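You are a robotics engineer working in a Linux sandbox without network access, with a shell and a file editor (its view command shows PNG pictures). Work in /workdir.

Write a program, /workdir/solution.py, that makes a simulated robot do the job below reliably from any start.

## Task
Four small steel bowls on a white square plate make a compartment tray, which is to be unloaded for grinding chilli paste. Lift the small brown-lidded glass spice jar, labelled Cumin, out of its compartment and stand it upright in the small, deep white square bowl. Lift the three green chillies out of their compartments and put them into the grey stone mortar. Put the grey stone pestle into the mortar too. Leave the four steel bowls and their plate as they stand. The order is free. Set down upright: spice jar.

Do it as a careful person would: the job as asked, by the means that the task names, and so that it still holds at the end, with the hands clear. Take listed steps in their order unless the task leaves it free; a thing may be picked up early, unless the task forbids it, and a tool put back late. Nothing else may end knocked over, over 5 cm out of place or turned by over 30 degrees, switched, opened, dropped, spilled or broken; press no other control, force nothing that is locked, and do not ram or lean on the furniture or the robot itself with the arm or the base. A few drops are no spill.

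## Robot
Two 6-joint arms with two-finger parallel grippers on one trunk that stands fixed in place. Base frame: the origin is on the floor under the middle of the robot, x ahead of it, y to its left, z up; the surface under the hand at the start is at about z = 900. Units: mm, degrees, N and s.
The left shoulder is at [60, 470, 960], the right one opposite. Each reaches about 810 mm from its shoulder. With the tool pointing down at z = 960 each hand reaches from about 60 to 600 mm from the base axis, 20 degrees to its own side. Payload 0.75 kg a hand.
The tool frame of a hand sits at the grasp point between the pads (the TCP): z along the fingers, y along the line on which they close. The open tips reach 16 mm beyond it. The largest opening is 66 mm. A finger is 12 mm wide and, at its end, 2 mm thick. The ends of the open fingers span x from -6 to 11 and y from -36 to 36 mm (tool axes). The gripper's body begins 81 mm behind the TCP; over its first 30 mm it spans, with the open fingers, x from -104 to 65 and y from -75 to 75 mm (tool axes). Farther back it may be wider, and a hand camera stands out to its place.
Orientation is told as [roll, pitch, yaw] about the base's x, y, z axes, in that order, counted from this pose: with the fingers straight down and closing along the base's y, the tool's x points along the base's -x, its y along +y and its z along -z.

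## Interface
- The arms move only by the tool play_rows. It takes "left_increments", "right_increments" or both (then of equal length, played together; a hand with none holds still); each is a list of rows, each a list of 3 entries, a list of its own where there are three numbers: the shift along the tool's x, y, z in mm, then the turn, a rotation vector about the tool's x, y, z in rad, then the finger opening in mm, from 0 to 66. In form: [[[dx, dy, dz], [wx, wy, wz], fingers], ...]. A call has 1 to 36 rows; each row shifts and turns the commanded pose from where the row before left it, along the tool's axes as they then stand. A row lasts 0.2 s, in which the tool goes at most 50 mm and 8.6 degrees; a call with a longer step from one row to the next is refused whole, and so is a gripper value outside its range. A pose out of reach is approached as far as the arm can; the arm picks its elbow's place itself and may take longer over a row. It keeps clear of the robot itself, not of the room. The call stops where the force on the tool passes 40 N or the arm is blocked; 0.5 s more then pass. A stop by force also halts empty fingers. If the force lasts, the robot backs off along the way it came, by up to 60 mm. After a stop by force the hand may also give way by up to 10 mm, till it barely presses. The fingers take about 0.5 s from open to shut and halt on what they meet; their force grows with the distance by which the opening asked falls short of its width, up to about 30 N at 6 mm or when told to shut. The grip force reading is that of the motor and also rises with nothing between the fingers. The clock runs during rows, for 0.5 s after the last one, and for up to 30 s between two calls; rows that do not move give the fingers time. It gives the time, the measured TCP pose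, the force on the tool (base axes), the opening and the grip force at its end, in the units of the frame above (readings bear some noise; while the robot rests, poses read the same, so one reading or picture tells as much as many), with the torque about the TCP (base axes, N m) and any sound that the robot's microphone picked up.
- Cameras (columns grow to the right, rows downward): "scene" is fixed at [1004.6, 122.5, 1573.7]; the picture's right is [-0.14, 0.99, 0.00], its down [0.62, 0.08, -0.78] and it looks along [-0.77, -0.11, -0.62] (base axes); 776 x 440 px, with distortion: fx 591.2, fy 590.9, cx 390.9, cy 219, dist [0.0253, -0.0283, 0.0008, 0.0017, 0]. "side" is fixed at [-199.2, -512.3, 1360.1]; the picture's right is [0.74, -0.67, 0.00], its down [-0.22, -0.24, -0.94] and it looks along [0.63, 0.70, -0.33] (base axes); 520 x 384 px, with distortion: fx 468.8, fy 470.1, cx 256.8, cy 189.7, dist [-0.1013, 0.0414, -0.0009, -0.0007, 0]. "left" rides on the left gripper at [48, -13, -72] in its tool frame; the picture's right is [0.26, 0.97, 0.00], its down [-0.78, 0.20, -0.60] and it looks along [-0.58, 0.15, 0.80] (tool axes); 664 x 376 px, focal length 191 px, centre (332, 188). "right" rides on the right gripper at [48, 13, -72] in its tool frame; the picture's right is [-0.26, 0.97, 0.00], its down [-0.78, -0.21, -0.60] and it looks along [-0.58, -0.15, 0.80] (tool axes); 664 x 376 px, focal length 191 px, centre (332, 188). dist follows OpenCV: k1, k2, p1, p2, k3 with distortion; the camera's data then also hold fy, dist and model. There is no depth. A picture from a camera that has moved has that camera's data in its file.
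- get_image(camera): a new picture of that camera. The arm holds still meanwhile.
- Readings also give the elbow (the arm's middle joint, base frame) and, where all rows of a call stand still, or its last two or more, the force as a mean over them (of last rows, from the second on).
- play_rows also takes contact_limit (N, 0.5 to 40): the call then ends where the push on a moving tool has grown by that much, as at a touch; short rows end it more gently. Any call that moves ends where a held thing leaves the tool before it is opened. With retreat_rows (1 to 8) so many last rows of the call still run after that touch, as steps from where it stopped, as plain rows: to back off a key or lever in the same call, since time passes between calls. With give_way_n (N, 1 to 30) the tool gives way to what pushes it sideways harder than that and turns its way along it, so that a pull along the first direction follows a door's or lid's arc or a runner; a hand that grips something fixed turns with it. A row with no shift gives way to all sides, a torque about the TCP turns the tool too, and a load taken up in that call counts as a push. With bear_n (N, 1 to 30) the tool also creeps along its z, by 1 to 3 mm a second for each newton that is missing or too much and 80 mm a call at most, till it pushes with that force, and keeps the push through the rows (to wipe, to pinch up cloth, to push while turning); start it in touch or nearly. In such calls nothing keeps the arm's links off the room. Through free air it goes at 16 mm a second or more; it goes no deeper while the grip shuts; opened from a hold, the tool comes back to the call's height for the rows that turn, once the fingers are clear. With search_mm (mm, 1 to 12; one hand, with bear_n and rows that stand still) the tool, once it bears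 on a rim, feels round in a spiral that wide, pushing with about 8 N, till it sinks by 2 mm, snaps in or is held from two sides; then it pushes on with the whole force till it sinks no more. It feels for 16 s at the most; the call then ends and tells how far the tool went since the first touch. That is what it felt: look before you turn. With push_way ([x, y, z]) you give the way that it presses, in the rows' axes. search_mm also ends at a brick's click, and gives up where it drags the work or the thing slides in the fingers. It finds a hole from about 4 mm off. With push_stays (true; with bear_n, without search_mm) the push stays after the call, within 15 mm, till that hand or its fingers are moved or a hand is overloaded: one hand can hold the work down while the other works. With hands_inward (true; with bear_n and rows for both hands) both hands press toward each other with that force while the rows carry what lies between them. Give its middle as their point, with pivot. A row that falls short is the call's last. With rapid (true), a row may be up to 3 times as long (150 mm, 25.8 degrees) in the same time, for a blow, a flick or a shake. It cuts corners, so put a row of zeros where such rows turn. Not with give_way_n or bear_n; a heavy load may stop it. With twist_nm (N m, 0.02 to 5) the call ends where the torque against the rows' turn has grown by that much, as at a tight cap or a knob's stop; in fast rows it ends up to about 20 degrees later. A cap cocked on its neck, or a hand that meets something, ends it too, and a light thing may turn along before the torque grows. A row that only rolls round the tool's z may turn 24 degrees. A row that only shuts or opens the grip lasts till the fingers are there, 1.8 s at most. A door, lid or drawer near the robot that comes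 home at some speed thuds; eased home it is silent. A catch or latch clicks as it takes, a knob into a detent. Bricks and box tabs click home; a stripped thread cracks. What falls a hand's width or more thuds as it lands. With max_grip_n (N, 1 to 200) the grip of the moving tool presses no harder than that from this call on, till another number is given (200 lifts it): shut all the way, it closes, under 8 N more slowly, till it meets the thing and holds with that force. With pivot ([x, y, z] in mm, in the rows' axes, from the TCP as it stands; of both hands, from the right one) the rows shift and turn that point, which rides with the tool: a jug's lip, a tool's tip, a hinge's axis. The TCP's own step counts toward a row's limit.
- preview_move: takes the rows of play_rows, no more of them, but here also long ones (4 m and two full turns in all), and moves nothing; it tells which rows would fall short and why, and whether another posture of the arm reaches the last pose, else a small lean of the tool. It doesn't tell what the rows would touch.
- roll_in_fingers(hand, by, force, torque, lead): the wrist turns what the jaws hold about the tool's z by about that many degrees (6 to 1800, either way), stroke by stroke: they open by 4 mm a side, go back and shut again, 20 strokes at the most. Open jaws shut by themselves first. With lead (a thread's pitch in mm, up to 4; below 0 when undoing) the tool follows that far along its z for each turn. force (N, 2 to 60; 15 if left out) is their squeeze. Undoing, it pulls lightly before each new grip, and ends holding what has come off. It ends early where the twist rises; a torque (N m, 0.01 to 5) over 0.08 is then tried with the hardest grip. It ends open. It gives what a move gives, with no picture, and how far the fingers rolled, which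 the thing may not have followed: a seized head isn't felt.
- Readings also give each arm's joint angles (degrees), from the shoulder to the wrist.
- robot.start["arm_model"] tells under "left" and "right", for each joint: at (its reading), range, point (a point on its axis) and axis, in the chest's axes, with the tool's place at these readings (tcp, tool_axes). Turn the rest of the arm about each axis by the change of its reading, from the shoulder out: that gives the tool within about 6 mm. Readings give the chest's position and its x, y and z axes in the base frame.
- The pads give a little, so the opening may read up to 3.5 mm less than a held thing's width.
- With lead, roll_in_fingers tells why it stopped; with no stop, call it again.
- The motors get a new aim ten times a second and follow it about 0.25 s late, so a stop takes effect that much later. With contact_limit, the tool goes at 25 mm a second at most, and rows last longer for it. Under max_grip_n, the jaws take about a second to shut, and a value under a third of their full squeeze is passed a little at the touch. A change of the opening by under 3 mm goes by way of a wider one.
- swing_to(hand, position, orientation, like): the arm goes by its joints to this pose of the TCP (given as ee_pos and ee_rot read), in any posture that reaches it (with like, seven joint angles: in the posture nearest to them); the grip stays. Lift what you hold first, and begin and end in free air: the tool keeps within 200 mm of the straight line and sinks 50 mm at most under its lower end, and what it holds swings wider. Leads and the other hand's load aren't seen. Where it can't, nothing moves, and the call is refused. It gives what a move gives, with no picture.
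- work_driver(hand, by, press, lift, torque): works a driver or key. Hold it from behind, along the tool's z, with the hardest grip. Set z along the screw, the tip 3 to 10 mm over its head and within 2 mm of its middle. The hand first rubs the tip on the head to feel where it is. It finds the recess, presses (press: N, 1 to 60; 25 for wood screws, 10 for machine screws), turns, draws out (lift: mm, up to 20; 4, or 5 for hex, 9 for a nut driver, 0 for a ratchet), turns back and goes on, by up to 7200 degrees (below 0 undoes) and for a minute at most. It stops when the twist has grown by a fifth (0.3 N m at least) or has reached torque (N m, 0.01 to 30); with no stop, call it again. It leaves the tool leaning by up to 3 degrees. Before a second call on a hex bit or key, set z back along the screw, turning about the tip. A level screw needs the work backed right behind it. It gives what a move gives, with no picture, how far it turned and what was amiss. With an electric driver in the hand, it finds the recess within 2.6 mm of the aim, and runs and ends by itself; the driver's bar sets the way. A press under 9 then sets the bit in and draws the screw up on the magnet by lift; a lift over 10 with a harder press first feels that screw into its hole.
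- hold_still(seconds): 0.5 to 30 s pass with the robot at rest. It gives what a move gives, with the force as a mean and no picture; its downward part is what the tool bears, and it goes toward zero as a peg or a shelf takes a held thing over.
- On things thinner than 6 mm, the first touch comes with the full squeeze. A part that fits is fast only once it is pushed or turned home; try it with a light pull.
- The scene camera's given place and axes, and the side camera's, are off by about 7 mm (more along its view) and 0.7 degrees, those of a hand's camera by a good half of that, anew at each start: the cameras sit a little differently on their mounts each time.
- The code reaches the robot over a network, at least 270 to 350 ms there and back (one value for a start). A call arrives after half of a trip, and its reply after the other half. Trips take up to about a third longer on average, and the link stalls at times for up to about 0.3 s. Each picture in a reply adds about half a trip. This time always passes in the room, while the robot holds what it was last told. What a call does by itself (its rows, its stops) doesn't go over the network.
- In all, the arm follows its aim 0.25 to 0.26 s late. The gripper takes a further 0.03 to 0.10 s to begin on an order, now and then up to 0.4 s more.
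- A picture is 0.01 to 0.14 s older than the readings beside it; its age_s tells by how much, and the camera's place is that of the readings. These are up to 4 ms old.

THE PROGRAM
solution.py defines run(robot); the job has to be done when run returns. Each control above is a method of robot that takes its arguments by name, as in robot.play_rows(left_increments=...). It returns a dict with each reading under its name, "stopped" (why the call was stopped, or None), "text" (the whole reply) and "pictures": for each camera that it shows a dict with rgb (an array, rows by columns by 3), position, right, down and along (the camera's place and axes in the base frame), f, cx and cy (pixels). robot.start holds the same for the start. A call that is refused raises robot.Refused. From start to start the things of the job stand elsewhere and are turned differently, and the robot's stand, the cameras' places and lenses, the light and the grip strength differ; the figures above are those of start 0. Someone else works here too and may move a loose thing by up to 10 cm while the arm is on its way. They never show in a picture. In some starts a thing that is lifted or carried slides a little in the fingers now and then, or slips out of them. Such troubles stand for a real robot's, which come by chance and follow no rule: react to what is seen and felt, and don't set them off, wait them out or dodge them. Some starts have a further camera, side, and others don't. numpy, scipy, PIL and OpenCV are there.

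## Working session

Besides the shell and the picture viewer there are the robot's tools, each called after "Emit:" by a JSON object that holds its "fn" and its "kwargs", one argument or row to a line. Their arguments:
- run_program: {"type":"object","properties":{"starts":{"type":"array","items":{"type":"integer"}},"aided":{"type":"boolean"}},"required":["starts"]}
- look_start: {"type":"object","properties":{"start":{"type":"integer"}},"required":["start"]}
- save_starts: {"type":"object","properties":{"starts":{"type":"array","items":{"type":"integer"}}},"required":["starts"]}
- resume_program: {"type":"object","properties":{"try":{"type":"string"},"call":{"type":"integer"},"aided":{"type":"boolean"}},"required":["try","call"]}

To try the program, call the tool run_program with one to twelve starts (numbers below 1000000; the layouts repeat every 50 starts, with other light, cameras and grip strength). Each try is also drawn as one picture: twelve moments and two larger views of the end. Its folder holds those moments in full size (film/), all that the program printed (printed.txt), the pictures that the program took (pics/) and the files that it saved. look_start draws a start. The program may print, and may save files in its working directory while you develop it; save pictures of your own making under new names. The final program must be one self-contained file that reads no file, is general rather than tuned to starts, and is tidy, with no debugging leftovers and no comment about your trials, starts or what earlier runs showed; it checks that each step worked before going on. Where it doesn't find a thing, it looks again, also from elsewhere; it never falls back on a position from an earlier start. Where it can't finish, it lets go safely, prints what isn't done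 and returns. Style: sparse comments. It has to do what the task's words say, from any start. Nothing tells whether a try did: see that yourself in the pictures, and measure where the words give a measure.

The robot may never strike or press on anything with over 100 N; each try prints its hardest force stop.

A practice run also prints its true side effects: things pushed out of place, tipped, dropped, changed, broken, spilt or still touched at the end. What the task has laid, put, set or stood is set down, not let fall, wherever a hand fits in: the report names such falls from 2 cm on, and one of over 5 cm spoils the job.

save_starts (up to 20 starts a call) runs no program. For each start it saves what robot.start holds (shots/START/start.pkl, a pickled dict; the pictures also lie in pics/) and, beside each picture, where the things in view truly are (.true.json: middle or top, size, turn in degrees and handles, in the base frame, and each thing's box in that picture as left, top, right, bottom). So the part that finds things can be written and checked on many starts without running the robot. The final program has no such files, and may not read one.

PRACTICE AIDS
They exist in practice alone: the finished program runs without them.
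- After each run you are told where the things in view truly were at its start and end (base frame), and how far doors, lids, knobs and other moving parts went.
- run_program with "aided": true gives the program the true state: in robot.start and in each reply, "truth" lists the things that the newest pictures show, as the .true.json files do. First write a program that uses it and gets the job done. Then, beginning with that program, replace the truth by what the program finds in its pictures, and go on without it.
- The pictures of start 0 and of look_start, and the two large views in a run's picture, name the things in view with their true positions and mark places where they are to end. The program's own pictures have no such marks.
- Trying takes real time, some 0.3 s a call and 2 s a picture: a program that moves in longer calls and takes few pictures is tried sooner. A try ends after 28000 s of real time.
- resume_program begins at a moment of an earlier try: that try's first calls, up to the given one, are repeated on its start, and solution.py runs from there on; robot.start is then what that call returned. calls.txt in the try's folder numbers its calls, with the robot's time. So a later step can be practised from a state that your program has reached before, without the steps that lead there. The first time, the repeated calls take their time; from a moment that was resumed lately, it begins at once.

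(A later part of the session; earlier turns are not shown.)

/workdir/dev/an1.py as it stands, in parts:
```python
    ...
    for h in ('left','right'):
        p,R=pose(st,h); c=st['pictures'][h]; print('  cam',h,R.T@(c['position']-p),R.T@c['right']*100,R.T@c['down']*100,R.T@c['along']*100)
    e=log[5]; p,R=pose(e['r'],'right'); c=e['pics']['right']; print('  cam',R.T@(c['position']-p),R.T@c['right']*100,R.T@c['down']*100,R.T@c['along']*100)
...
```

View /workdir/dev/g1.png

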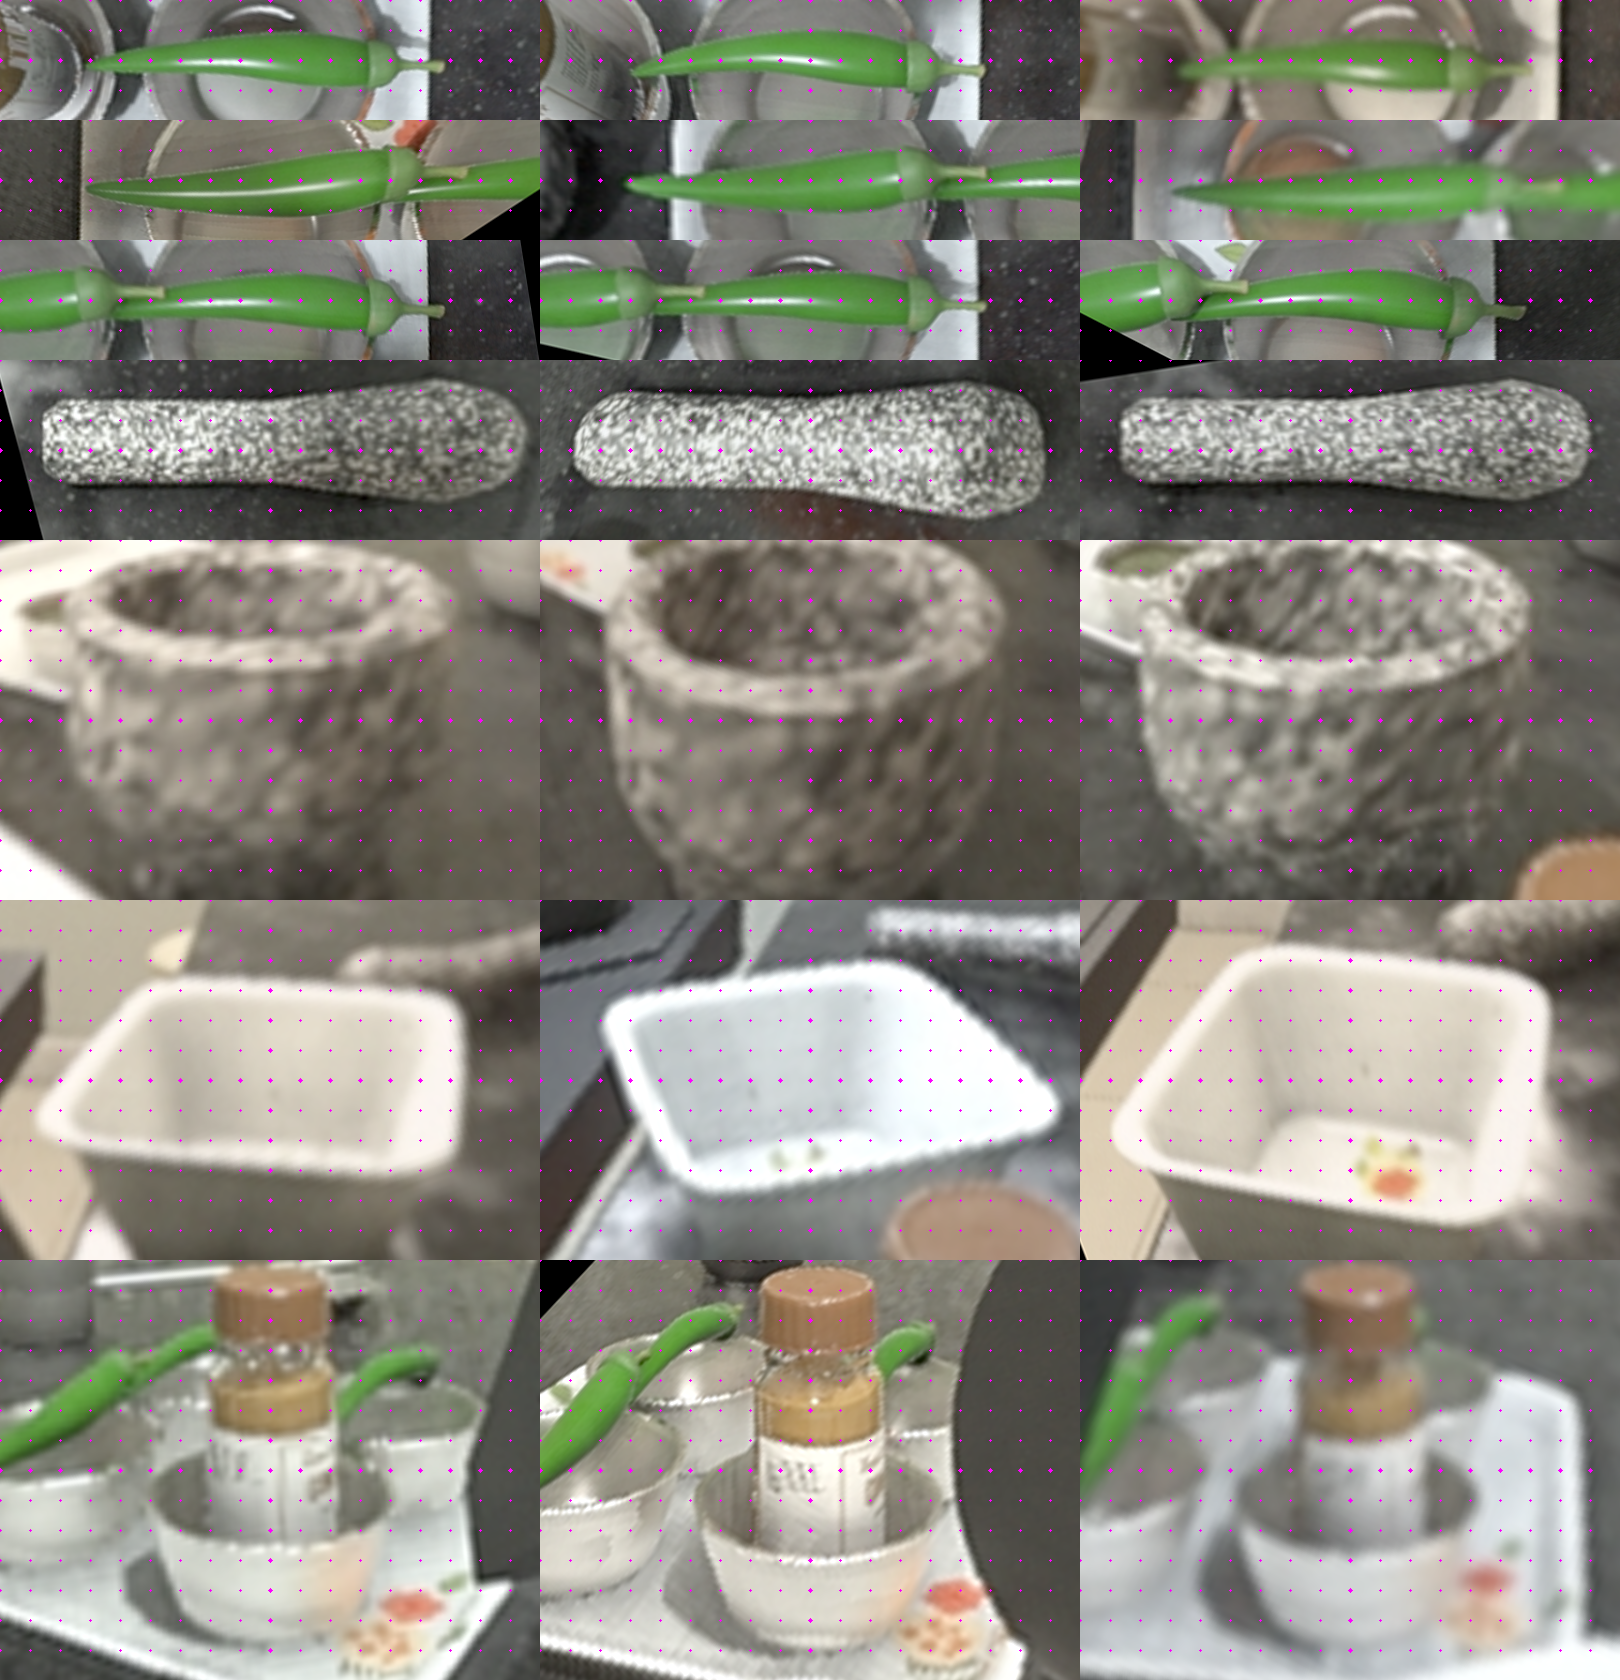

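View /workdir/dev/g2.png

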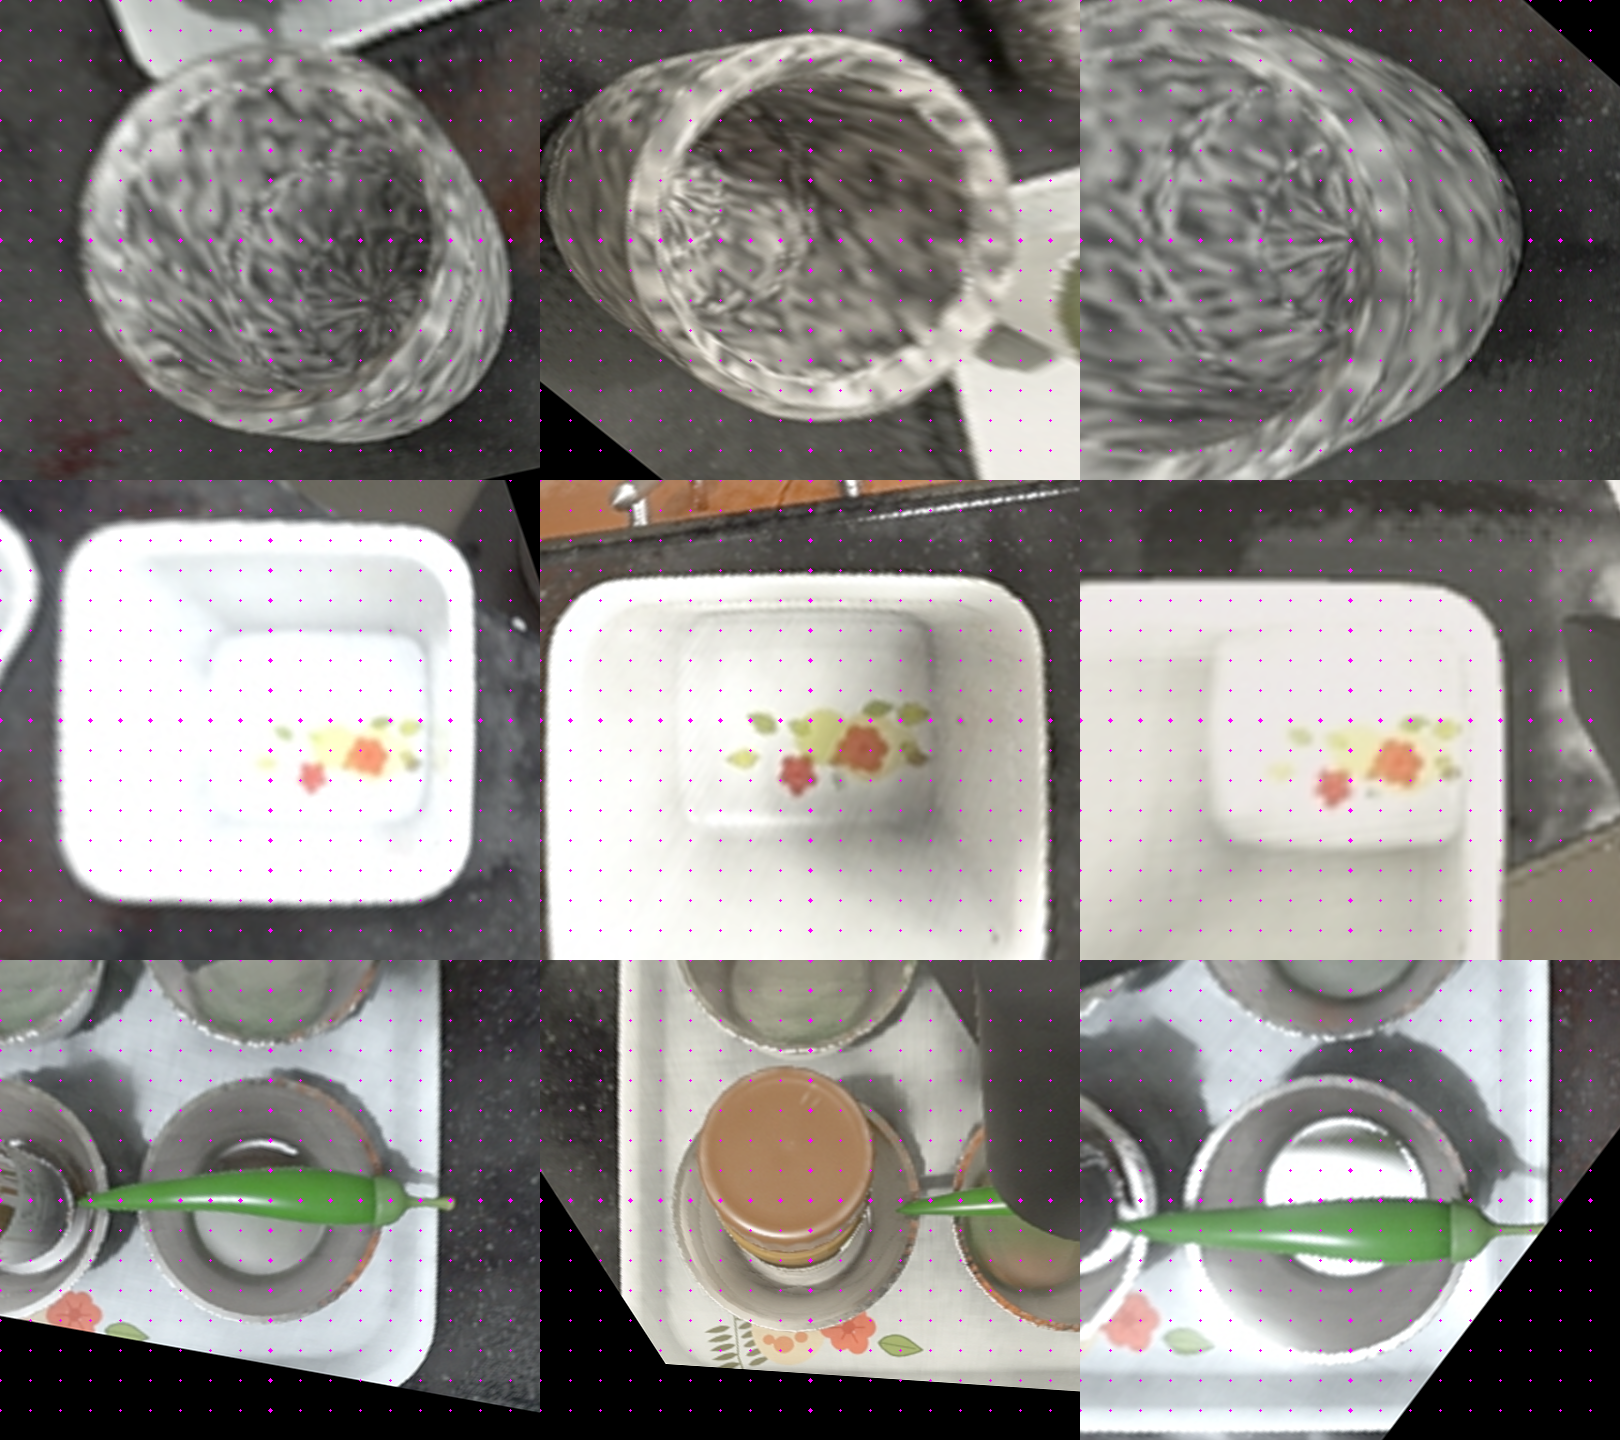

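```bash
cd /workdir; mkdir -p src; cat > src/a_geometry.py <<'E'
"""Unload the compartment tray: jar into the square bowl, chillies and pestle into the mortar.

Lengths are in mm and angles in degrees, in the base frame unless named otherwise.
"""
from functools import cached_property
from itertools import product

import cv2
import numpy as np
from scipy.ndimage import distance_transform_edt, map_coordinates
from scipy.spatial.transform import Rotation

COUNTER = 900.0
UP = np.array([0.0, 0.0, 1.0])
OPEN = 66.0


class Setback(Exception):
    """A step did not work out; the scene has to be looked at again."""


# ---------------------------------------------------------------- geometry

def rot(axes, angles):
    return Rotation.from_euler(axes, angles, degrees=True).as_matrix()


def spin(vector):
    return Rotation.from_rotvec(vector).as_matrix()


def norm(v):
    return np.linalg.norm(v, axis=-1)


def unit(v):
    return v / np.maximum(norm(v), 1e-9)[..., None]


def lattice(*values):
    return np.stack(np.meshgrid(*values, indexing="ij"), -1).reshape(-1, len(values)).astype(float)


def heading(azimuth, elevation=0.0):
    a, e = np.broadcast_arrays(np.radians(azimuth), np.radians(elevation))
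    return np.stack([np.cos(a) * np.cos(e), np.sin(a) * np.cos(e), np.sin(e)], -1)


def frame_along(axis):
    x = unit(np.cross(UP if abs(axis[2]) < 0.9 else [0.0, 1.0, 0.0], axis))
    return np.stack([x, np.cross(axis, x), axis], -1)


def sample(image, pixels, outside=0.0):
    return map_coordinates(image, [pixels[..., 1], pixels[..., 0]], order=1, cval=outside)


class Shape:
    """A (radius, height) outline swept round the z axis, or round a rectangle if `core` is given."""
    CELL, MARGIN = 0.5, 50.0

    def __init__(self, outline, core=(0.0, 0.0)):
        self.outline, self.core = np.array(outline, float), np.array(core, float)
        self.low, self.high = self.outline[:, 1].min(), self.outline[:, 1].max()
        self.radius = self.outline[:, 0].max() - self.core.min() + norm(self.core)
        self.origin = np.array([0.0, self.low - self.MARGIN])
        size = (self.outline.max(0) + self.MARGIN - self.origin) / self.CELL
        solid = np.zeros(size[::-1].astype(int), np.uint8)
        cv2.fillPoly(solid, [np.round((self.outline - self.origin) / self.CELL).astype(np.int32)], 1)
        field = distance_transform_edt(1 - solid) - distance_transform_edt(solid) + solid
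        self.field = cv2.GaussianBlur(field * self.CELL, (0, 0), 0.8)

    def distance(self, local):
        d = np.abs(local[..., :2]) - self.core
        radius = norm(np.maximum(d, 0)) + np.minimum(d.max(-1), 0) + self.core.min()
        cells = (np.stack([radius, local[..., 2]], -1) - self.origin) / self.CELL
        inside = np.clip(cells, 0, np.array(self.field.shape[::-1]) - 1)
        return sample(self.field, inside) + norm(cells - inside) * self.CELL

    def width_at(self, height):
        return 2 * self.CELL * np.sum(self.field[int((height - self.origin[1]) / self.CELL)] < 0)

    @cached_property
    def surface(self):
        run = np.r_[0, np.cumsum(norm(np.diff(self.outline, axis=0)))]
        at = np.union1d(run, np.arange(0, run[-1], 12.0))
        radius, height = (np.interp(at, run, column)[:, None, None] for column in self.outline.T)
        ring = heading(np.arange(15, 360, 30))
        points = ring * (radius - self.core.min()) + np.sign(ring) * np.r_[self.core, 0] + UP * height
        return points.reshape(-1, 3)


SHAPES = {
    "chilli": Shape([(0, -62), (2.5, -55), (4.3, -45), (6.2, -30), (7.7, -15), (8.6, 0), (9, 15),
                     (8.4, 38), (5, 43), (2, 45), (2, 60), (0, 60)]),
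    "pestle": Shape([(0, -75.5), (9, -75.5), (12.5, -71), (13.2, -65), (13.4, -10), (13.8, 0), (16.3, 20),
                     (19.5, 48), (17.5, 60), (14, 70), (8, 75.5), (0, 75.5)]),
    "jar": Shape([(0, -51.5), (21.5, -51.5), (21.5, 21), (17, 31), (19.5, 33.5), (19.5, 51.5), (0, 51.5)]),
    "mortar": Shape([(0, 0), (42, 0), (45, 15), (58, 35), (64, 60), (63, 88), (61, 90), (51, 90), (49, 86),
                     (44, 50), (34, 34), (20, 27), (0, 27)]),
    "bowl": Shape([(0, 0), (38, 0), (56, 53), (62, 54), (62, 57), (53, 57), (36, 6), (0, 6)], (47.5, 42)),
}


class Thing:
    """A shape at a place. A rod's own z runs to its thick end, the jar's to its lid."""

    def __init__(self, kind, centre, frame=np.eye(3), bend=(0.0, 0.0)):
        self.kind, self.shape = kind, SHAPES[kind]
        self.centre, self.frame, self.bend = np.array(centre, float), np.array(frame), np.array(bend, float)

    @property
    def axis(self):
        return self.frame[:, 2]

    def moved(self, shift, turn):
        return Thing(self.kind, shift + turn @ self.centre, turn @ self.frame, self.bend)

    def local(self, points):
        local = (points - self.centre) @ self.frame
        if self.bend.any():
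            local[..., :2] -= self.bend * np.minimum(((local[..., 2:] + 8) / 50) ** 2, 2)
        return local

    def distance(self, points):
        return self.shape.distance(self.local(points))

    def surface(self):
        return self.centre + self.shape.surface @ self.frame.T

E
cat > src/b_arm.py <<'E'

# ---------------------------------------------------------------- arms

UPPER_ARM, FOREARM, HAND, ELBOW_KINK = 305.86, 300.0, 199.74, 11.23
JOINT_LOW = np.array([-110, -60, 31, -60, -30, -168])
JOINT_HIGH = np.array([110, 64, 150, 60, 122, 168])
JOINT_PLAY = np.array([0.1, 0.8, 0.35, 0.0, 0.3, 0.25])
JOINT_SAG = np.array([0.0, 0.3, 0.15, 0.0, 0.15, 0.0])


def hand_spheres(side, opening):
    """The gripper as spheres (x, y, z, radius) in its tool frame; the fingers lie ahead of z = -75."""
    spheres = [(54, 14 * side, -80, 12), (38, 14 * side, -88, 6), (-83, 0, -108, 30)]
    spheres += [(0, 0, z, 34) for z in (-130, -165, -200)]
    spheres += [(s * (30 - abs(y) / 5), y, z, 3) for s, y, z in product((-1, 1), range(-72, 73, 24), (-81, -103))]
    for z, back, front in ((16, -2, 7), (8, -5, 9), (0, -7, 11), (-12, -11, 14), (-28, -17, 17),
                           (-45, -23, 24), (-68, -20, 18)):
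        faces = (0.09 * (16 - z), min(2 + 0.45 * (16 - z), 27))
        spheres += [(x, s * (opening / 2 + y), z, 0) for s, x, y in product((-1, 1), (back, front), faces)]
    return np.array(spheres, float)


class Arm:
    """Kinematics and motion of one arm. Joint angles are the true ones: reading plus `offset`."""

    def __init__(self, robot, name):
        self.robot, self.name = robot, name
        self.side = 1 if name == "right" else -1
        start = robot.start
        self.shoulder = np.add(start["arm_model"][name]["point"][1], start["chest position"])
        self.offset = np.zeros(6)
        self.read(start)
        self.command = self.read_pose
        self.grip = OPEN
        self.play = np.zeros(6)
        self.trim = np.zeros(3)
        self.load = None

    def read(self, reply):
        s = self.side
        self.read_joints = np.delete(reply[self.name + "_joint angles"], 2) * [s, 1, 1, s, 1, s]
        self.read_pose = (np.array(reply[self.name + "_ee_pos"], float),
                          rot("xyz", reply[self.name + "_ee_rot"]) @ np.diag([-1.0, 1.0, -1.0]))
        self.opening = reply[self.name + "_grip_width"]

    @property
    def joints(self):
        return self.read_joints + self.offset

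    @property
    def pose(self):
        return self.corrected(self.read_joints, *self.read_pose)

    def corrected(self, read_joints, position, frame):
        p0, r0 = self.forward(read_joints)
        p1, r1 = self.forward(read_joints + self.offset)
        return p1 + r1 @ r0.T @ (position - p0), r1 @ r0.T @ frame

    def chain(self, q):
        """The joints' axes, a point on each of them, and the tool's frame."""
        waist = rot("z", q[0])
        forearm = waist @ rot("y", q[1] + q[2])
        tool = forearm @ rot("ZYZ", q[3:])
        elbow = self.shoulder + waist @ rot("y", q[1] + ELBOW_KINK) @ UP * UPPER_ARM
        wrist = elbow + forearm[:, 2] * FOREARM
        axes = [UP, waist[:, 1], waist[:, 1], forearm[:, 2], forearm @ rot("z", q[3])[:, 1], tool[:, 2]]
        return np.array(axes), np.array([self.shoulder, self.shoulder, elbow, wrist, wrist, wrist]), tool

    def forward(self, q):
        _, points, tool = self.chain(q)
        return points[-1] + tool[:, 2] * HAND, tool

    def inverse(self, position, frame):
        """Joint angles for one or many tool poses, and whether they lie within the arm's range."""
        wrist = position - frame[..., 2] * HAND - self.shoulder
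        span = np.clip(norm(wrist), 50, UPPER_ARM + FOREARM - 0.01)
        waist = np.degrees(np.arctan2(wrist[..., 1], wrist[..., 0]))
        upper = np.degrees(np.arccos(unit(wrist)[..., 2])
                           - np.arccos((UPPER_ARM ** 2 + span ** 2 - FOREARM ** 2) / (2 * UPPER_ARM * span)))
        fold = np.degrees(np.arccos((span ** 2 - UPPER_ARM ** 2 - FOREARM ** 2) / (2 * UPPER_ARM * FOREARM)))
        m = rot("zy", np.stack([-waist, -upper - fold], -1)) @ frame
        twist = (np.degrees(np.arctan2(m[..., 1, 2], m[..., 0, 2])) + 90) % 180 - 90
        m = rot("zy", np.stack([-twist, 0 * twist], -1)) @ m
        q = np.stack([waist, upper - ELBOW_KINK, fold + ELBOW_KINK, twist,
                      np.degrees(np.arctan2(m[..., 0, 2], m[..., 2, 2])),
                      np.degrees(np.arctan2(m[..., 1, 0], m[..., 1, 1]))], -1)
        return q, np.all((q > JOINT_LOW) & (q < JOINT_HIGH), -1)

    def bearing(self, point):
        d = point - self.shoulder
        return np.degrees(np.arctan2(d[..., 1], d[..., 0]))

    def raised(self, q, height):
        """The same posture swung up about the shoulder, which never leaves the arm's reach."""
        lever = norm((self.forward(q)[0] - self.shoulder)[:2])
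        return q - np.degrees(height / lever) * np.eye(6)[1]

    def play_rows(self, rows, **options):
        for i in range(0, len(rows), 36):
            reply = self.robot.play_rows(**{self.name + "_increments": rows[i:i + 36]}, **options)
            self.read(reply)
            if reply["stopped"]:
                self.command, self.trim = self.read_pose, np.zeros(3)
                return reply["stopped"]
        return None

    def set_grip(self, opening, wait=1, **options):
        self.grip = float(np.clip(opening, 0, OPEN))
        return self.play_rows([[[0, 0, 0], [0, 0, 0], self.grip]] * wait, **options)

    def move(self, *waypoints, step=36.0, free=True, **options):
        """Go through joint waypoints, leading the joints by their friction. Returns why it stopped early."""
        path = np.array([self.joints, *waypoints])
        lever = max(norm(self.forward(q)[0] - self.shoulder) for q in path)
        cost = np.radians([lever, lever, 480, 290, 290, 290])
        run = np.r_[0, np.cumsum(norm(np.diff(path, axis=0) * cost) + 1e-6)]
        count = int(np.ceil(run[-1] / step)) + 2
        pace = np.minimum(np.minimum(np.arange(count), np.arange(count)[::-1]) + 0.6, 2.5)
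        marks = np.cumsum(pace) / pace.sum() * run[-1]
        rows, last = [], path[0]
        for q in np.stack([np.interp(marks, run, column) for column in path.T], -1):
            self.play = np.clip(self.play + (q - last) / 0.15, -1, 1)
            position, frame = self.forward(q - self.offset + self.play * JOINT_PLAY - JOINT_SAG)
            rows += self.rows_to(position + self.trim, frame)
            last = q
        stopped = self.play_rows(rows + [[[0, 0, 0], [0, 0, 0], self.grip]], **options)
        if free and not stopped:
            self.trim = np.clip(self.trim + 0.8 * (self.forward(last)[0] - self.pose[0]), -20, 20)
        return stopped

    def rows_to(self, position, frame):
        start, axes = self.command
        turn = Rotation.from_matrix(axes.T @ frame).as_rotvec()
        count = int(max(norm(position - start) / 48, np.degrees(norm(turn)) / 8.3)) + 1
        self.command = position, frame
        return [[((position - start) @ axes @ spin(turn * i / count) / count).tolist(),
                 (turn / count).tolist(), self.grip] for i in range(count)]

    def settle(self, q, tolerance=2.5):
        for _ in range(3):
            if norm(self.forward(q)[0] - self.pose[0]) < tolerance:
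                break
            self.move(q)

E
cat > src/c_eye.py <<'E'

# ---------------------------------------------------------------- hand cameras

# Corners of a finger in the tool frame, y counted outward from its pad; the first five span its straight edges.
FINGER = np.array([(6.9, 0.1, 16), (-2.1, 0.1, 15.8), (-24.4, 6.1, -49.4), (17.2, 21.6, -29.9), (8.4, 0, 15.1),
                   (19, 5, -36), (-20, 7, -58), (24, 6, -42), (24, 26, -42), (23, 7, -54), (23, 27, -54),
                   (18, 7, -72), (18, 27, -72), (-20, 7, -75)])
FINGER_PARTS = ([0, 1, 2, 3, 4, 5, 6], [2, 5, 6, 7, 8, 9, 10, 11, 12, 13])
FINGER_EDGES = ((3, 4, 14), (0, 1, 4), (1, 2, 14))


class Eye:
    """A hand's camera. It calibrates its arm from the room's straight edges and itself from the fingers."""

    def __init__(self, arm, room):
        self.arm, self.room = arm, room
        picture = arm.robot.start["pictures"][arm.name]
        self.lens = np.array([48.2, 12.8 * arm.side, -72.4])
        self.axes = np.array([[-0.2562 * arm.side, 0.9666, 0], [-0.7756, -0.2056 * arm.side, -0.5968],
                              [-0.5769, -0.1529 * arm.side, 0.8024]])
        self.focal, self.middle = picture["f"], np.array([picture["cx"], picture["cy"]]) - 0.5
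        self.shift, self.skew = np.zeros(3), np.zeros(2)
        self.edges, self.open_pictures = [], []

    def take(self, other):
        view = View(self, self.arm.robot.get_image(camera=self.arm.name)["pictures"][self.arm.name], other)
        axes, _, tool = self.arm.chain(view.read_joints)
        self.edges.append((np.c_[axes.T, tool[:, :2]], *edge_planes(view.picture, view.clear_of_fingers(14))))
        if view.opening > OPEN - 1 and self.arm.load is None:
            self.open_pictures.append(view.picture["rgb"].mean(2))
        return view

    def pixels(self, in_tool, shift=None):
        q = (in_tool - self.lens - (self.shift if shift is None else shift)) @ self.axes.T
        return q[..., :2] / np.maximum(q[..., 2:], 3) * self.focal + self.middle

    def calibrate_joints(self):
        arm = self.arm
        prior = np.diag(np.radians([1, 1.5, 2, 2.5, 2.5, 3, 0.25, 0.25]) ** -2.0)
        for reach in (400, 500):
            position = arm.shoulder + [reach, 0, 0]
            axes, points, _ = arm.chain(arm.inverse(position, np.diag([-1.0, 1.0, -1.0]))[0])
            lever = np.c_[np.cross(axes, position - points).T, np.zeros((3, 2))]
            prior += lever.T @ lever / 5.0 ** 2
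        x = np.zeros(8)
        for slack in np.r_[np.geomspace(0.1, 0.004, 18), [0.004] * 10]:
            hessian, gradient = prior.copy(), prior @ x
            for basis, normals, noise in self.edges:
                turned = normals @ spin(basis @ x).T
                nearest = self.room.T[np.abs(turned @ self.room).argmin(1)]
                miss = np.sum(turned * nearest, 1)
                slope = np.cross(turned, nearest) @ basis
                variance = noise ** 2 + slack ** 2
                weight = 1 / variance / (1 + miss ** 2 / variance / 2) ** 2
                hessian += (slope * weight[:, None]).T @ slope
                gradient += slope.T @ (weight * miss)
            x -= np.linalg.solve(hessian, gradient)
        arm.offset, self.skew = np.degrees(x[:6]), np.degrees(x[6:])

    def calibrate_mount(self):
        image = cv2.GaussianBlur(np.mean(self.open_pictures, 0), (0, 0), 1)
        points, tangents = [], []
        for side, (a, b, count) in product((-1, 1), FINGER_EDGES):
            corners = (FINGER + [0, (OPEN + 0.3) / 2, 0]) * [1, side, 1]
            points += list(corners[a] + np.linspace(0.1, 0.88, count)[:, None] * (corners[b] - corners[a]))
            tangents += [0.01 * side * (corners[b] - corners[a])] * count
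        best = np.zeros(3)
        for span, count in ((11, 23), (1.5, 13)):
            shifts = best + lattice(*[np.linspace(-span, span, count)] * 3)[:, None]
            at = self.pixels(np.array(points), shifts)
            out = 1.5 * unit(self.pixels(np.add(points, tangents), shifts) - at)[..., ::-1] * [-1, 1]
            contrast = np.tanh((sample(image, at + out) - sample(image, at - out)) / 60)
            best = shifts[contrast.sum(1).argmax(), 0]
        self.shift = best


def picture_axes(picture):
    return np.array([picture["right"], picture["down"], picture["along"]], float)


def edge_planes(picture, usable=None):
    """For each straight edge in a picture: the normal of its plane through the lens, and its noise."""
    grey = cv2.GaussianBlur(cv2.cvtColor(picture["rgb"], cv2.COLOR_RGB2GRAY), (0, 0), 0.6)
    detector = cv2.createLineSegmentDetector(cv2.LSD_REFINE_STD, 1.0, 0.6, 0.6)
    found = detector.detect(cv2.resize(grey, None, fx=1.5, fy=1.5, interpolation=cv2.INTER_CUBIC))[0]
    if found is None:
        return np.zeros((0, 3)), np.zeros(0)
    ends = (found.reshape(-1, 2, 2).astype(float) + 0.5) / 1.5
    length = norm(ends[:, 0] - ends[:, 1])
    keep = length > 10
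    if usable is not None:
        keep &= sample(usable, ends.mean(1)) > 0.5
    matrix = np.array([[picture["f"], 0, picture["cx"]], [0, picture.get("fy", picture["f"]), picture["cy"]],
                       [0, 0, 1]], float)
    flat = cv2.undistortPoints(ends.reshape(-1, 1, 2), matrix, np.array(picture.get("dist", [0] * 5), float))
    rays = np.insert(flat.reshape(-1, 2, 2), 2, 1.0, axis=2)[keep] @ picture_axes(picture)
    return unit(np.cross(rays[:, 0], rays[:, 1])), np.hypot(0.35 / length[keep], 0.003)


def room_frame(picture):
    """The directions of the room's walls, from a fixed camera; within its error they count as square."""
    normals, noise = edge_planes(picture)
    angles = np.arange(-45, 45, 0.25)
    miss = np.minimum(np.abs(heading(angles) @ normals.T), np.abs(heading(angles + 90) @ normals.T))
    angle = angles[(np.exp(-(miss / 0.02) ** 2) / noise).sum(1).argmax()]
    return rot("z", angle if abs(angle) > 2.5 else 0.0)


class View:
    """A hand camera's picture, placed by the latest calibration."""

    def __init__(self, eye, picture, other):
        self.eye, self.picture = eye, picture
        self.read_joints, self.opening = eye.arm.read_joints, eye.arm.opening
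        self.size = picture["rgb"].shape[:2]

    def clear_of_fingers(self, margin):
        mask = np.ones(self.size, np.float32)
        for side, part in product((-1, 1), FINGER_PARTS):
            corners = self.eye.pixels((FINGER[part] + [0, self.opening / 2, 0]) * [1, side, 1])
            cv2.fillConvexPoly(mask, cv2.convexHull(np.round(corners).astype(np.int32)), 0)
        return cv2.erode(mask, np.ones((2 * margin + 1,) * 2, np.uint8))

E
cat > src/e_plan.py <<'E'

# ---------------------------------------------------------------- planning

CLUTTER = COUNTER + 45  # low dishes may stand anywhere, so only fingers go beneath this height
STATIONS = {"chilli": (-20, -13, -5, 5), "pestle": (-30, -20, -10), "jar": (12, 0)}
DEPTH = {"chilli": 6.0, "pestle": 3.0, "jar": 4.0}


def clearance(spheres, positions, frames, obstacles):
    """The least gap between the hand, at each of the given tool poses, and its surroundings."""
    points = positions[:, None] + spheres[:, :3] @ frames.transpose(0, 2, 1)
    gaps = points[..., 2] - np.where(spheres[:, 2] < -75, CLUTTER, COUNTER - 10)
    for thing in obstacles:
        near = norm(points - thing.centre) < thing.shape.radius + thing.shape.high + 60
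        gaps[near] = np.minimum(gaps[near], thing.distance(points[near]))
    return (gaps - spheres[:, 3]).min(1)


def gape(kind, station):
    return min(OPEN, SHAPES[kind].width_at(station) + (20 if kind == "chilli" else 28))


def holds(arm, kind, centres, axes, costs, station, obstacles, tilts, leans=(0,), slant=None):
    """All sound ways for the hand to hold a rod at the given poses, as (cost, slant, joints, pose index).

    The slant is the angle from the tool's x to the rod's axis, toward the tool's z.
    """
    index, tilt, lean, flip = lattice(np.arange(len(centres)), tilts, leans, (-1, 1)).T
    index = index.astype(int)
    axis = axes[index]
    point = centres[index] + station * axis
    bearing = arm.bearing(point)
    z = unit(heading(bearing, tilt - 90) + np.tan(np.radians(lean))[:, None] * heading(bearing + 90))
    y = flip[:, None] * unit(np.cross(z, axis) + 1e-9)
    x = np.cross(y, z)
    angle = np.degrees(np.arctan2(np.sum(axis * z, 1), np.sum(axis * x, 1)))
    frame = np.stack([x, y, z], -1)
    spheres = hand_spheres(arm.side, gape(kind, station))
    position = point - 2 * x - DEPTH[kind] * z
    tips = position[:, 2] + (frame[:, 2] @ spheres[spheres[:, 2] > 7, :3].T).min(1)
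    shortfall = np.maximum(COUNTER + 2 - tips, 0)
    position = position + shortfall[:, None] * UP
    q, keep = arm.inverse(position, frame)
    keep &= (shortfall < 6) & (np.abs(np.sum(axis * z, 1)) < 0.87)
    if slant is not None:
        keep &= np.abs((angle - slant + 180) % 360 - 180) < 1.5
    gap = clearance(spheres, position[keep], frame[keep], obstacles)
    cost = (costs[index] + shortfall + (q[:, 3] / 15) ** 2 + (np.maximum(45 - q[:, 2], 0) / 5) ** 2
            + (q[:, 5] / 90) ** 2 + (y[:, 2] / 0.15) ** 2)[keep] + 0.4 * np.maximum(12 - gap, 0) ** 2
    return [values[gap > 3] for values in (cost, angle[keep], q[keep], index[keep])]


def goals(arm, kind, target, aside=0.0):
    """Poses (centres, axes, costs) in which a thing may be let go in its container."""
    if kind == "jar":
        return target.centre[None] + UP * 57.0, UP[None], np.zeros(1)
    bearing = arm.bearing(target.centre)
    if kind == "chilli":
        slope, swing, ahead, lift = lattice((60, 66, 72, 78), (-30, -15, 0, 15, 30), (-16, -8, 0, 8), (0, 6, 12, 18)).T
        reach, rest, cost = 60.0, 30.0, (ahead / 8) ** 2
    else:
        slope, swing, ahead, lift = lattice((50, 55, 60, 66, 72), (-30, -15, 0, 15, 30), (-12, -6), (0, 6, 12)).T
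        reach, rest, cost = 52.0, 56.0, ((ahead + 12) / 6) ** 2
    axes = -heading(bearing + swing, slope)
    foot = (target.centre + ahead[:, None] * heading(bearing + swing) + aside * heading(bearing + 90)
            + (rest + lift)[:, None] * UP)
    centres = foot - reach * axes
    return centres, axes, cost + 0.8 * (centres[:, 2] - centres[:, 2].min())


def plan_transfer(arm, thing, places, obstacles):
    """The best grasp that also allows one of the places: (cost, station, slant, pick joints, place joints)."""
    best = None
    for rank, station in enumerate(STATIONS[thing.kind]):
        pick_cost, pick_slant, pick_q, _ = holds(arm, thing.kind, thing.centre[None], thing.axis[None], np.zeros(1),
                                                 station, obstacles, np.arange(-30, 80, 4), np.arange(-24, 25, 6))
        put_cost, put_slant, put_q, _ = holds(arm, thing.kind, *places, station, obstacles, np.arange(-10, 92, 4))
        if not len(pick_cost) or not len(put_cost):
            continue
        mismatch = np.abs((pick_slant[:, None] - put_slant + 180) % 360 - 180)
        oblique = (np.sin(np.radians(pick_slant)) / 0.3) ** 2
        total = np.where(mismatch < 2.5, (pick_cost + oblique)[:, None] + put_cost + rank, np.inf)
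        i, j = np.unravel_index(total.argmin(), total.shape)
        if total[i, j] < (best[0] if best else np.inf):
            best = total[i, j], station, pick_slant[i], pick_q[i], put_q[j]
    return best

E
cat > dev/t_plan.py <<'E'
import sys,pickle,json,time,types
exec(''.join(open(f'src/{n}.py').read() for n in('a_geometry','b_arm','c_eye','e_plan')))
np.set_printoptions(suppress=True,linewidth=200,precision=1)
KIND={'spice jar':'jar','square bowl':'bowl','chilli':'chilli','mortar':'mortar','pestle':'pestle'}
def things(T):
    out=[]
    for t in T:
        k=KIND.get(t['name'])
        if k in('chilli','pestle'): out.append(Thing(k,t['centre'],frame_along(heading(t['yaw']))))
        elif k=='jar': out.append(Thing(k,np.add(t['centre'],[0,0,1.5])))
        elif k: out.append(Thing(k,t['centre'][:2]+[900],rot('z',t['yaw'])))
    return out
for s in map(int,sys.argv[1:]):
    st=pickle.load(open(f'shots/{s}/start.pkl','rb')); rb=types.SimpleNamespace(start=st)
    A={h:Arm(rb,h) for h in('left','right')}
    W=things(json.load(open(f'shots/{s}/pics/000_scene.true.json'))['things'])
    get=lambda k:[t for t in W if t.kind==k]
    print('==',s,room_frame(st['pictures']['scene'])[0],norm((get('mortar')[0].centre-A['right'].shoulder)[:2]).round())
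    for t in get('jar')+sorted(get('chilli'),key=lambda t:-t.centre[1])+get('pestle'):
        W.remove(t)
        for h,a in A.items():
            t0=time.time(); b=plan_transfer(a,t,goals(a,t.kind,get('bowl' if t.kind=='jar' else 'mortar')[0]),W)
            if b: print(t.kind,h,'cost %.1f st %d slant %.0f'%b[:3],b[3].round(),b[4].round(),'tilt',*[(180-q[1]-q[2]-q[4]).round() for q in b[3:]],a.forward(b[4])[0][2].round(),round(time.time()-t0,1))
        if t.kind=='jar': W.append(Thing('jar',get('bowl')[0].centre+UP*57))
E
python3 dev/t_plan.py 0 3 9 16
```

```text
== 0 [1. 0. 0.] 747.0
jar left cost 4.6 st 12 slant -140 [-58.  30.  77.  -0.  23.  -0.] [-56.   2. 120.  -0.   9.  -0.] tilt 50.0 50.0 973.0 0.0
jar right cost 3.1 st 12 slant -148 [ 49.   9. 115.   0.  -2.  -0.] [64. 21. 96. -0.  4. -0.] tilt 58.0 58.0 973.0 0.0
chilli left cost 17.6 st -20 slant 143 [-46.  47.  45. -19.  52.  56.] [-36.  29.  63.   0.  57. 166.] tilt 36.0 30.0 1007.0 1.1
chilli right cost 17.1 st -20 slant -5 [ 46.  46.  40.  -7.  81. -44.] [52. 51. 44.  0. 15.  0.] tilt 14.0 70.0 1007.0 0.6
chilli left cost 18.2 st -20 slant 141 [-59.  51.  39. -10.  48.  41.] [-36.  32.  57.   0.  65. 165.] tilt 41.0 26.0 1008.0 0.9
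chilli right cost 6.7 st -20 slant 8 [ 46.  29.  69.  -6.  88. -44.] [53. 50. 44. -0. 15. -6.] tilt -6.0 70.0 1012.0 0.5
chilli right cost 7.6 st -20 slant 4 [ 39.  40.  50.  -6.  88. -51.] [52. 48. 52.  0.  6.  0.] tilt 2.0 74.0 1012.0 0.5
pestle left cost 0.2 st -30 slant -2 [-36.  11. 103.   0.  64.  37.] [-37.  23.  78.   0.  28.   0.] tilt 2.0 50.0 1022.0 0.3
== 3 [1. 0. 0.] 685.0
jar left cost 3.3 st 12 slant -148 [-60.  36.  70.  -0.  15.  -0.] [-56.   4. 122.   0.  -4.  -0.] tilt 58.0 58.0 973.0 0.0
jar right cost 3.1 st 12 slant -148 [ 45.   3. 123.   0.  -4.  -0.] [62. 20. 98. -0.  4. -0.] tilt 58.0 58.0 973.0 0.0
chilli left cost 36.8 st -13 slant 149 [-55.  55.  33.  11.  47.  41.] [-42.  42.  43.   0.  65. 163.] tilt 45.0 30.0 997.0 0.9
chilli right cost 7.4 st -20 slant 5 [ 45.  45.  42. -12.  88. -45.] [48. 42. 52.  0. 32.  0.] tilt 5.0 54.0 1004.0 0.8
chilli left cost 63.1 st -20 slant 134 [-63.  57.  33.   0.  36.  41.] [-43.  41.  42.   0.  67. 168.] tilt 54.0 30.0 1010.0 0.9
chilli right cost 4.3 st -20 slant 11 [ 41.  25.  76.  -6.  89. -49.] [48. 42. 52.  0. 33.  0.] tilt -10.0 54.0 1008.0 0.8
chilli right cost 4.7 st -20 slant 6 [ 35.  36.  57.  -6.  89. -55.] [48. 42. 52.  0. 32.  0.] tilt -2.0 54.0 1004.0 0.7
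pestle left cost 2.9 st -30 slant 2 [-32.   5. 111.   0.  62. 154.] [-43.  37.  54.   0.  43.   0.] tilt 2.0 46.0 1022.0 0.3
== 9 [1. 0. 0.] 734.0
jar left cost 3.8 st 12 slant -144 [-56.  44.  54.  -0.  28.  -0.] [-51.   4. 119.  -0.   3.  -0.] tilt 54.0 54.0 973.0 0.0
jar right cost 3.1 st 12 slant -148 [ 41.   9. 115.   0.  -2.  -0.] [61. 28. 86. -0.  9. -0.] tilt 58.0 58.0 973.0 0.0
chilli right cost 15.8 st -13 slant 2 [ 41.  47.  38. -13.  82. -48.] [47. 50. 43.  0. 26.  0.] tilt 13.0 62.0 1001.0 0.6
chilli right cost 6.8 st -20 slant 6 [ 38.  27.  71.  -6.  84. -52.] [47. 49. 46. -0. 20. -4.] tilt -2.0 66.0 1010.0 0.6
chilli right cost 7.7 st -20 slant 4 [ 32.  45.  41.  -6.  92. -58.] [47. 49. 46. -0. 20. -4.] tilt 2.0 66.0 1010.0 0.5
pestle left cost 0.4 st -30 slant -1 [-36.  19.  92.   0.  68.  53.] [-39.  39.  53.   0.  39.   0.] tilt 2.0 50.0 1022.0 0.3
== 16 [1. 0. 0.] 767.0
jar left cost 3.1 st 12 slant -148 [-54.  33.  76.  -0.  13.  -0.] [-48.   1. 126.   0.  -5.  -0.] tilt 58.0 58.0 973.0 0.0
jar right cost 3.9 st 12 slant -144 [ 45.  14. 104.  -0.   7.  -0.] [62. 34. 73. -0. 19. -0.] tilt 54.0 54.0 973.0 0.0
chilli left cost 26.3 st -20 slant 144 [-45.  50.  42. -11.  42.  60.] [-35.  36.  52.   0.  62. 166.] tilt 45.0 30.0 1007.0 1.1
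chilli right cost 24.4 st -20 slant -7 [ 45.  46.  44. -15.  66. -43.] [50. 53. 43.  0.  5.  0.] tilt 24.0 78.0 1015.0 0.4
chilli left cost 27.6 st -20 slant 140 [-58.  53.  39.   0.  38.  45.] [-35.  40.  43.   0.  71. 165.] tilt 50.0 26.0 1008.0 1.0
chilli right cost 8.6 st -20 slant 6 [ 42.  34.  60.  -6.  88. -48.] [50. 54. 39.  0. 12.  0.] tilt -2.0 74.0 1012.0 0.4
chilli right cost 12.3 st -20 slant 5 [ 38.  45.  43. -13.  84. -51.] [50. 54. 39.  0. 12.  0.] tilt 9.0 74.0 1012.0 0.4
pestle left cost 0.4 st -30 slant -1 [-18.  20.  89.  -0.  69. -57.] [-36.  29.  70.   0.  32.   0.] tilt 2.0 50.0 1022.0 0.4
```

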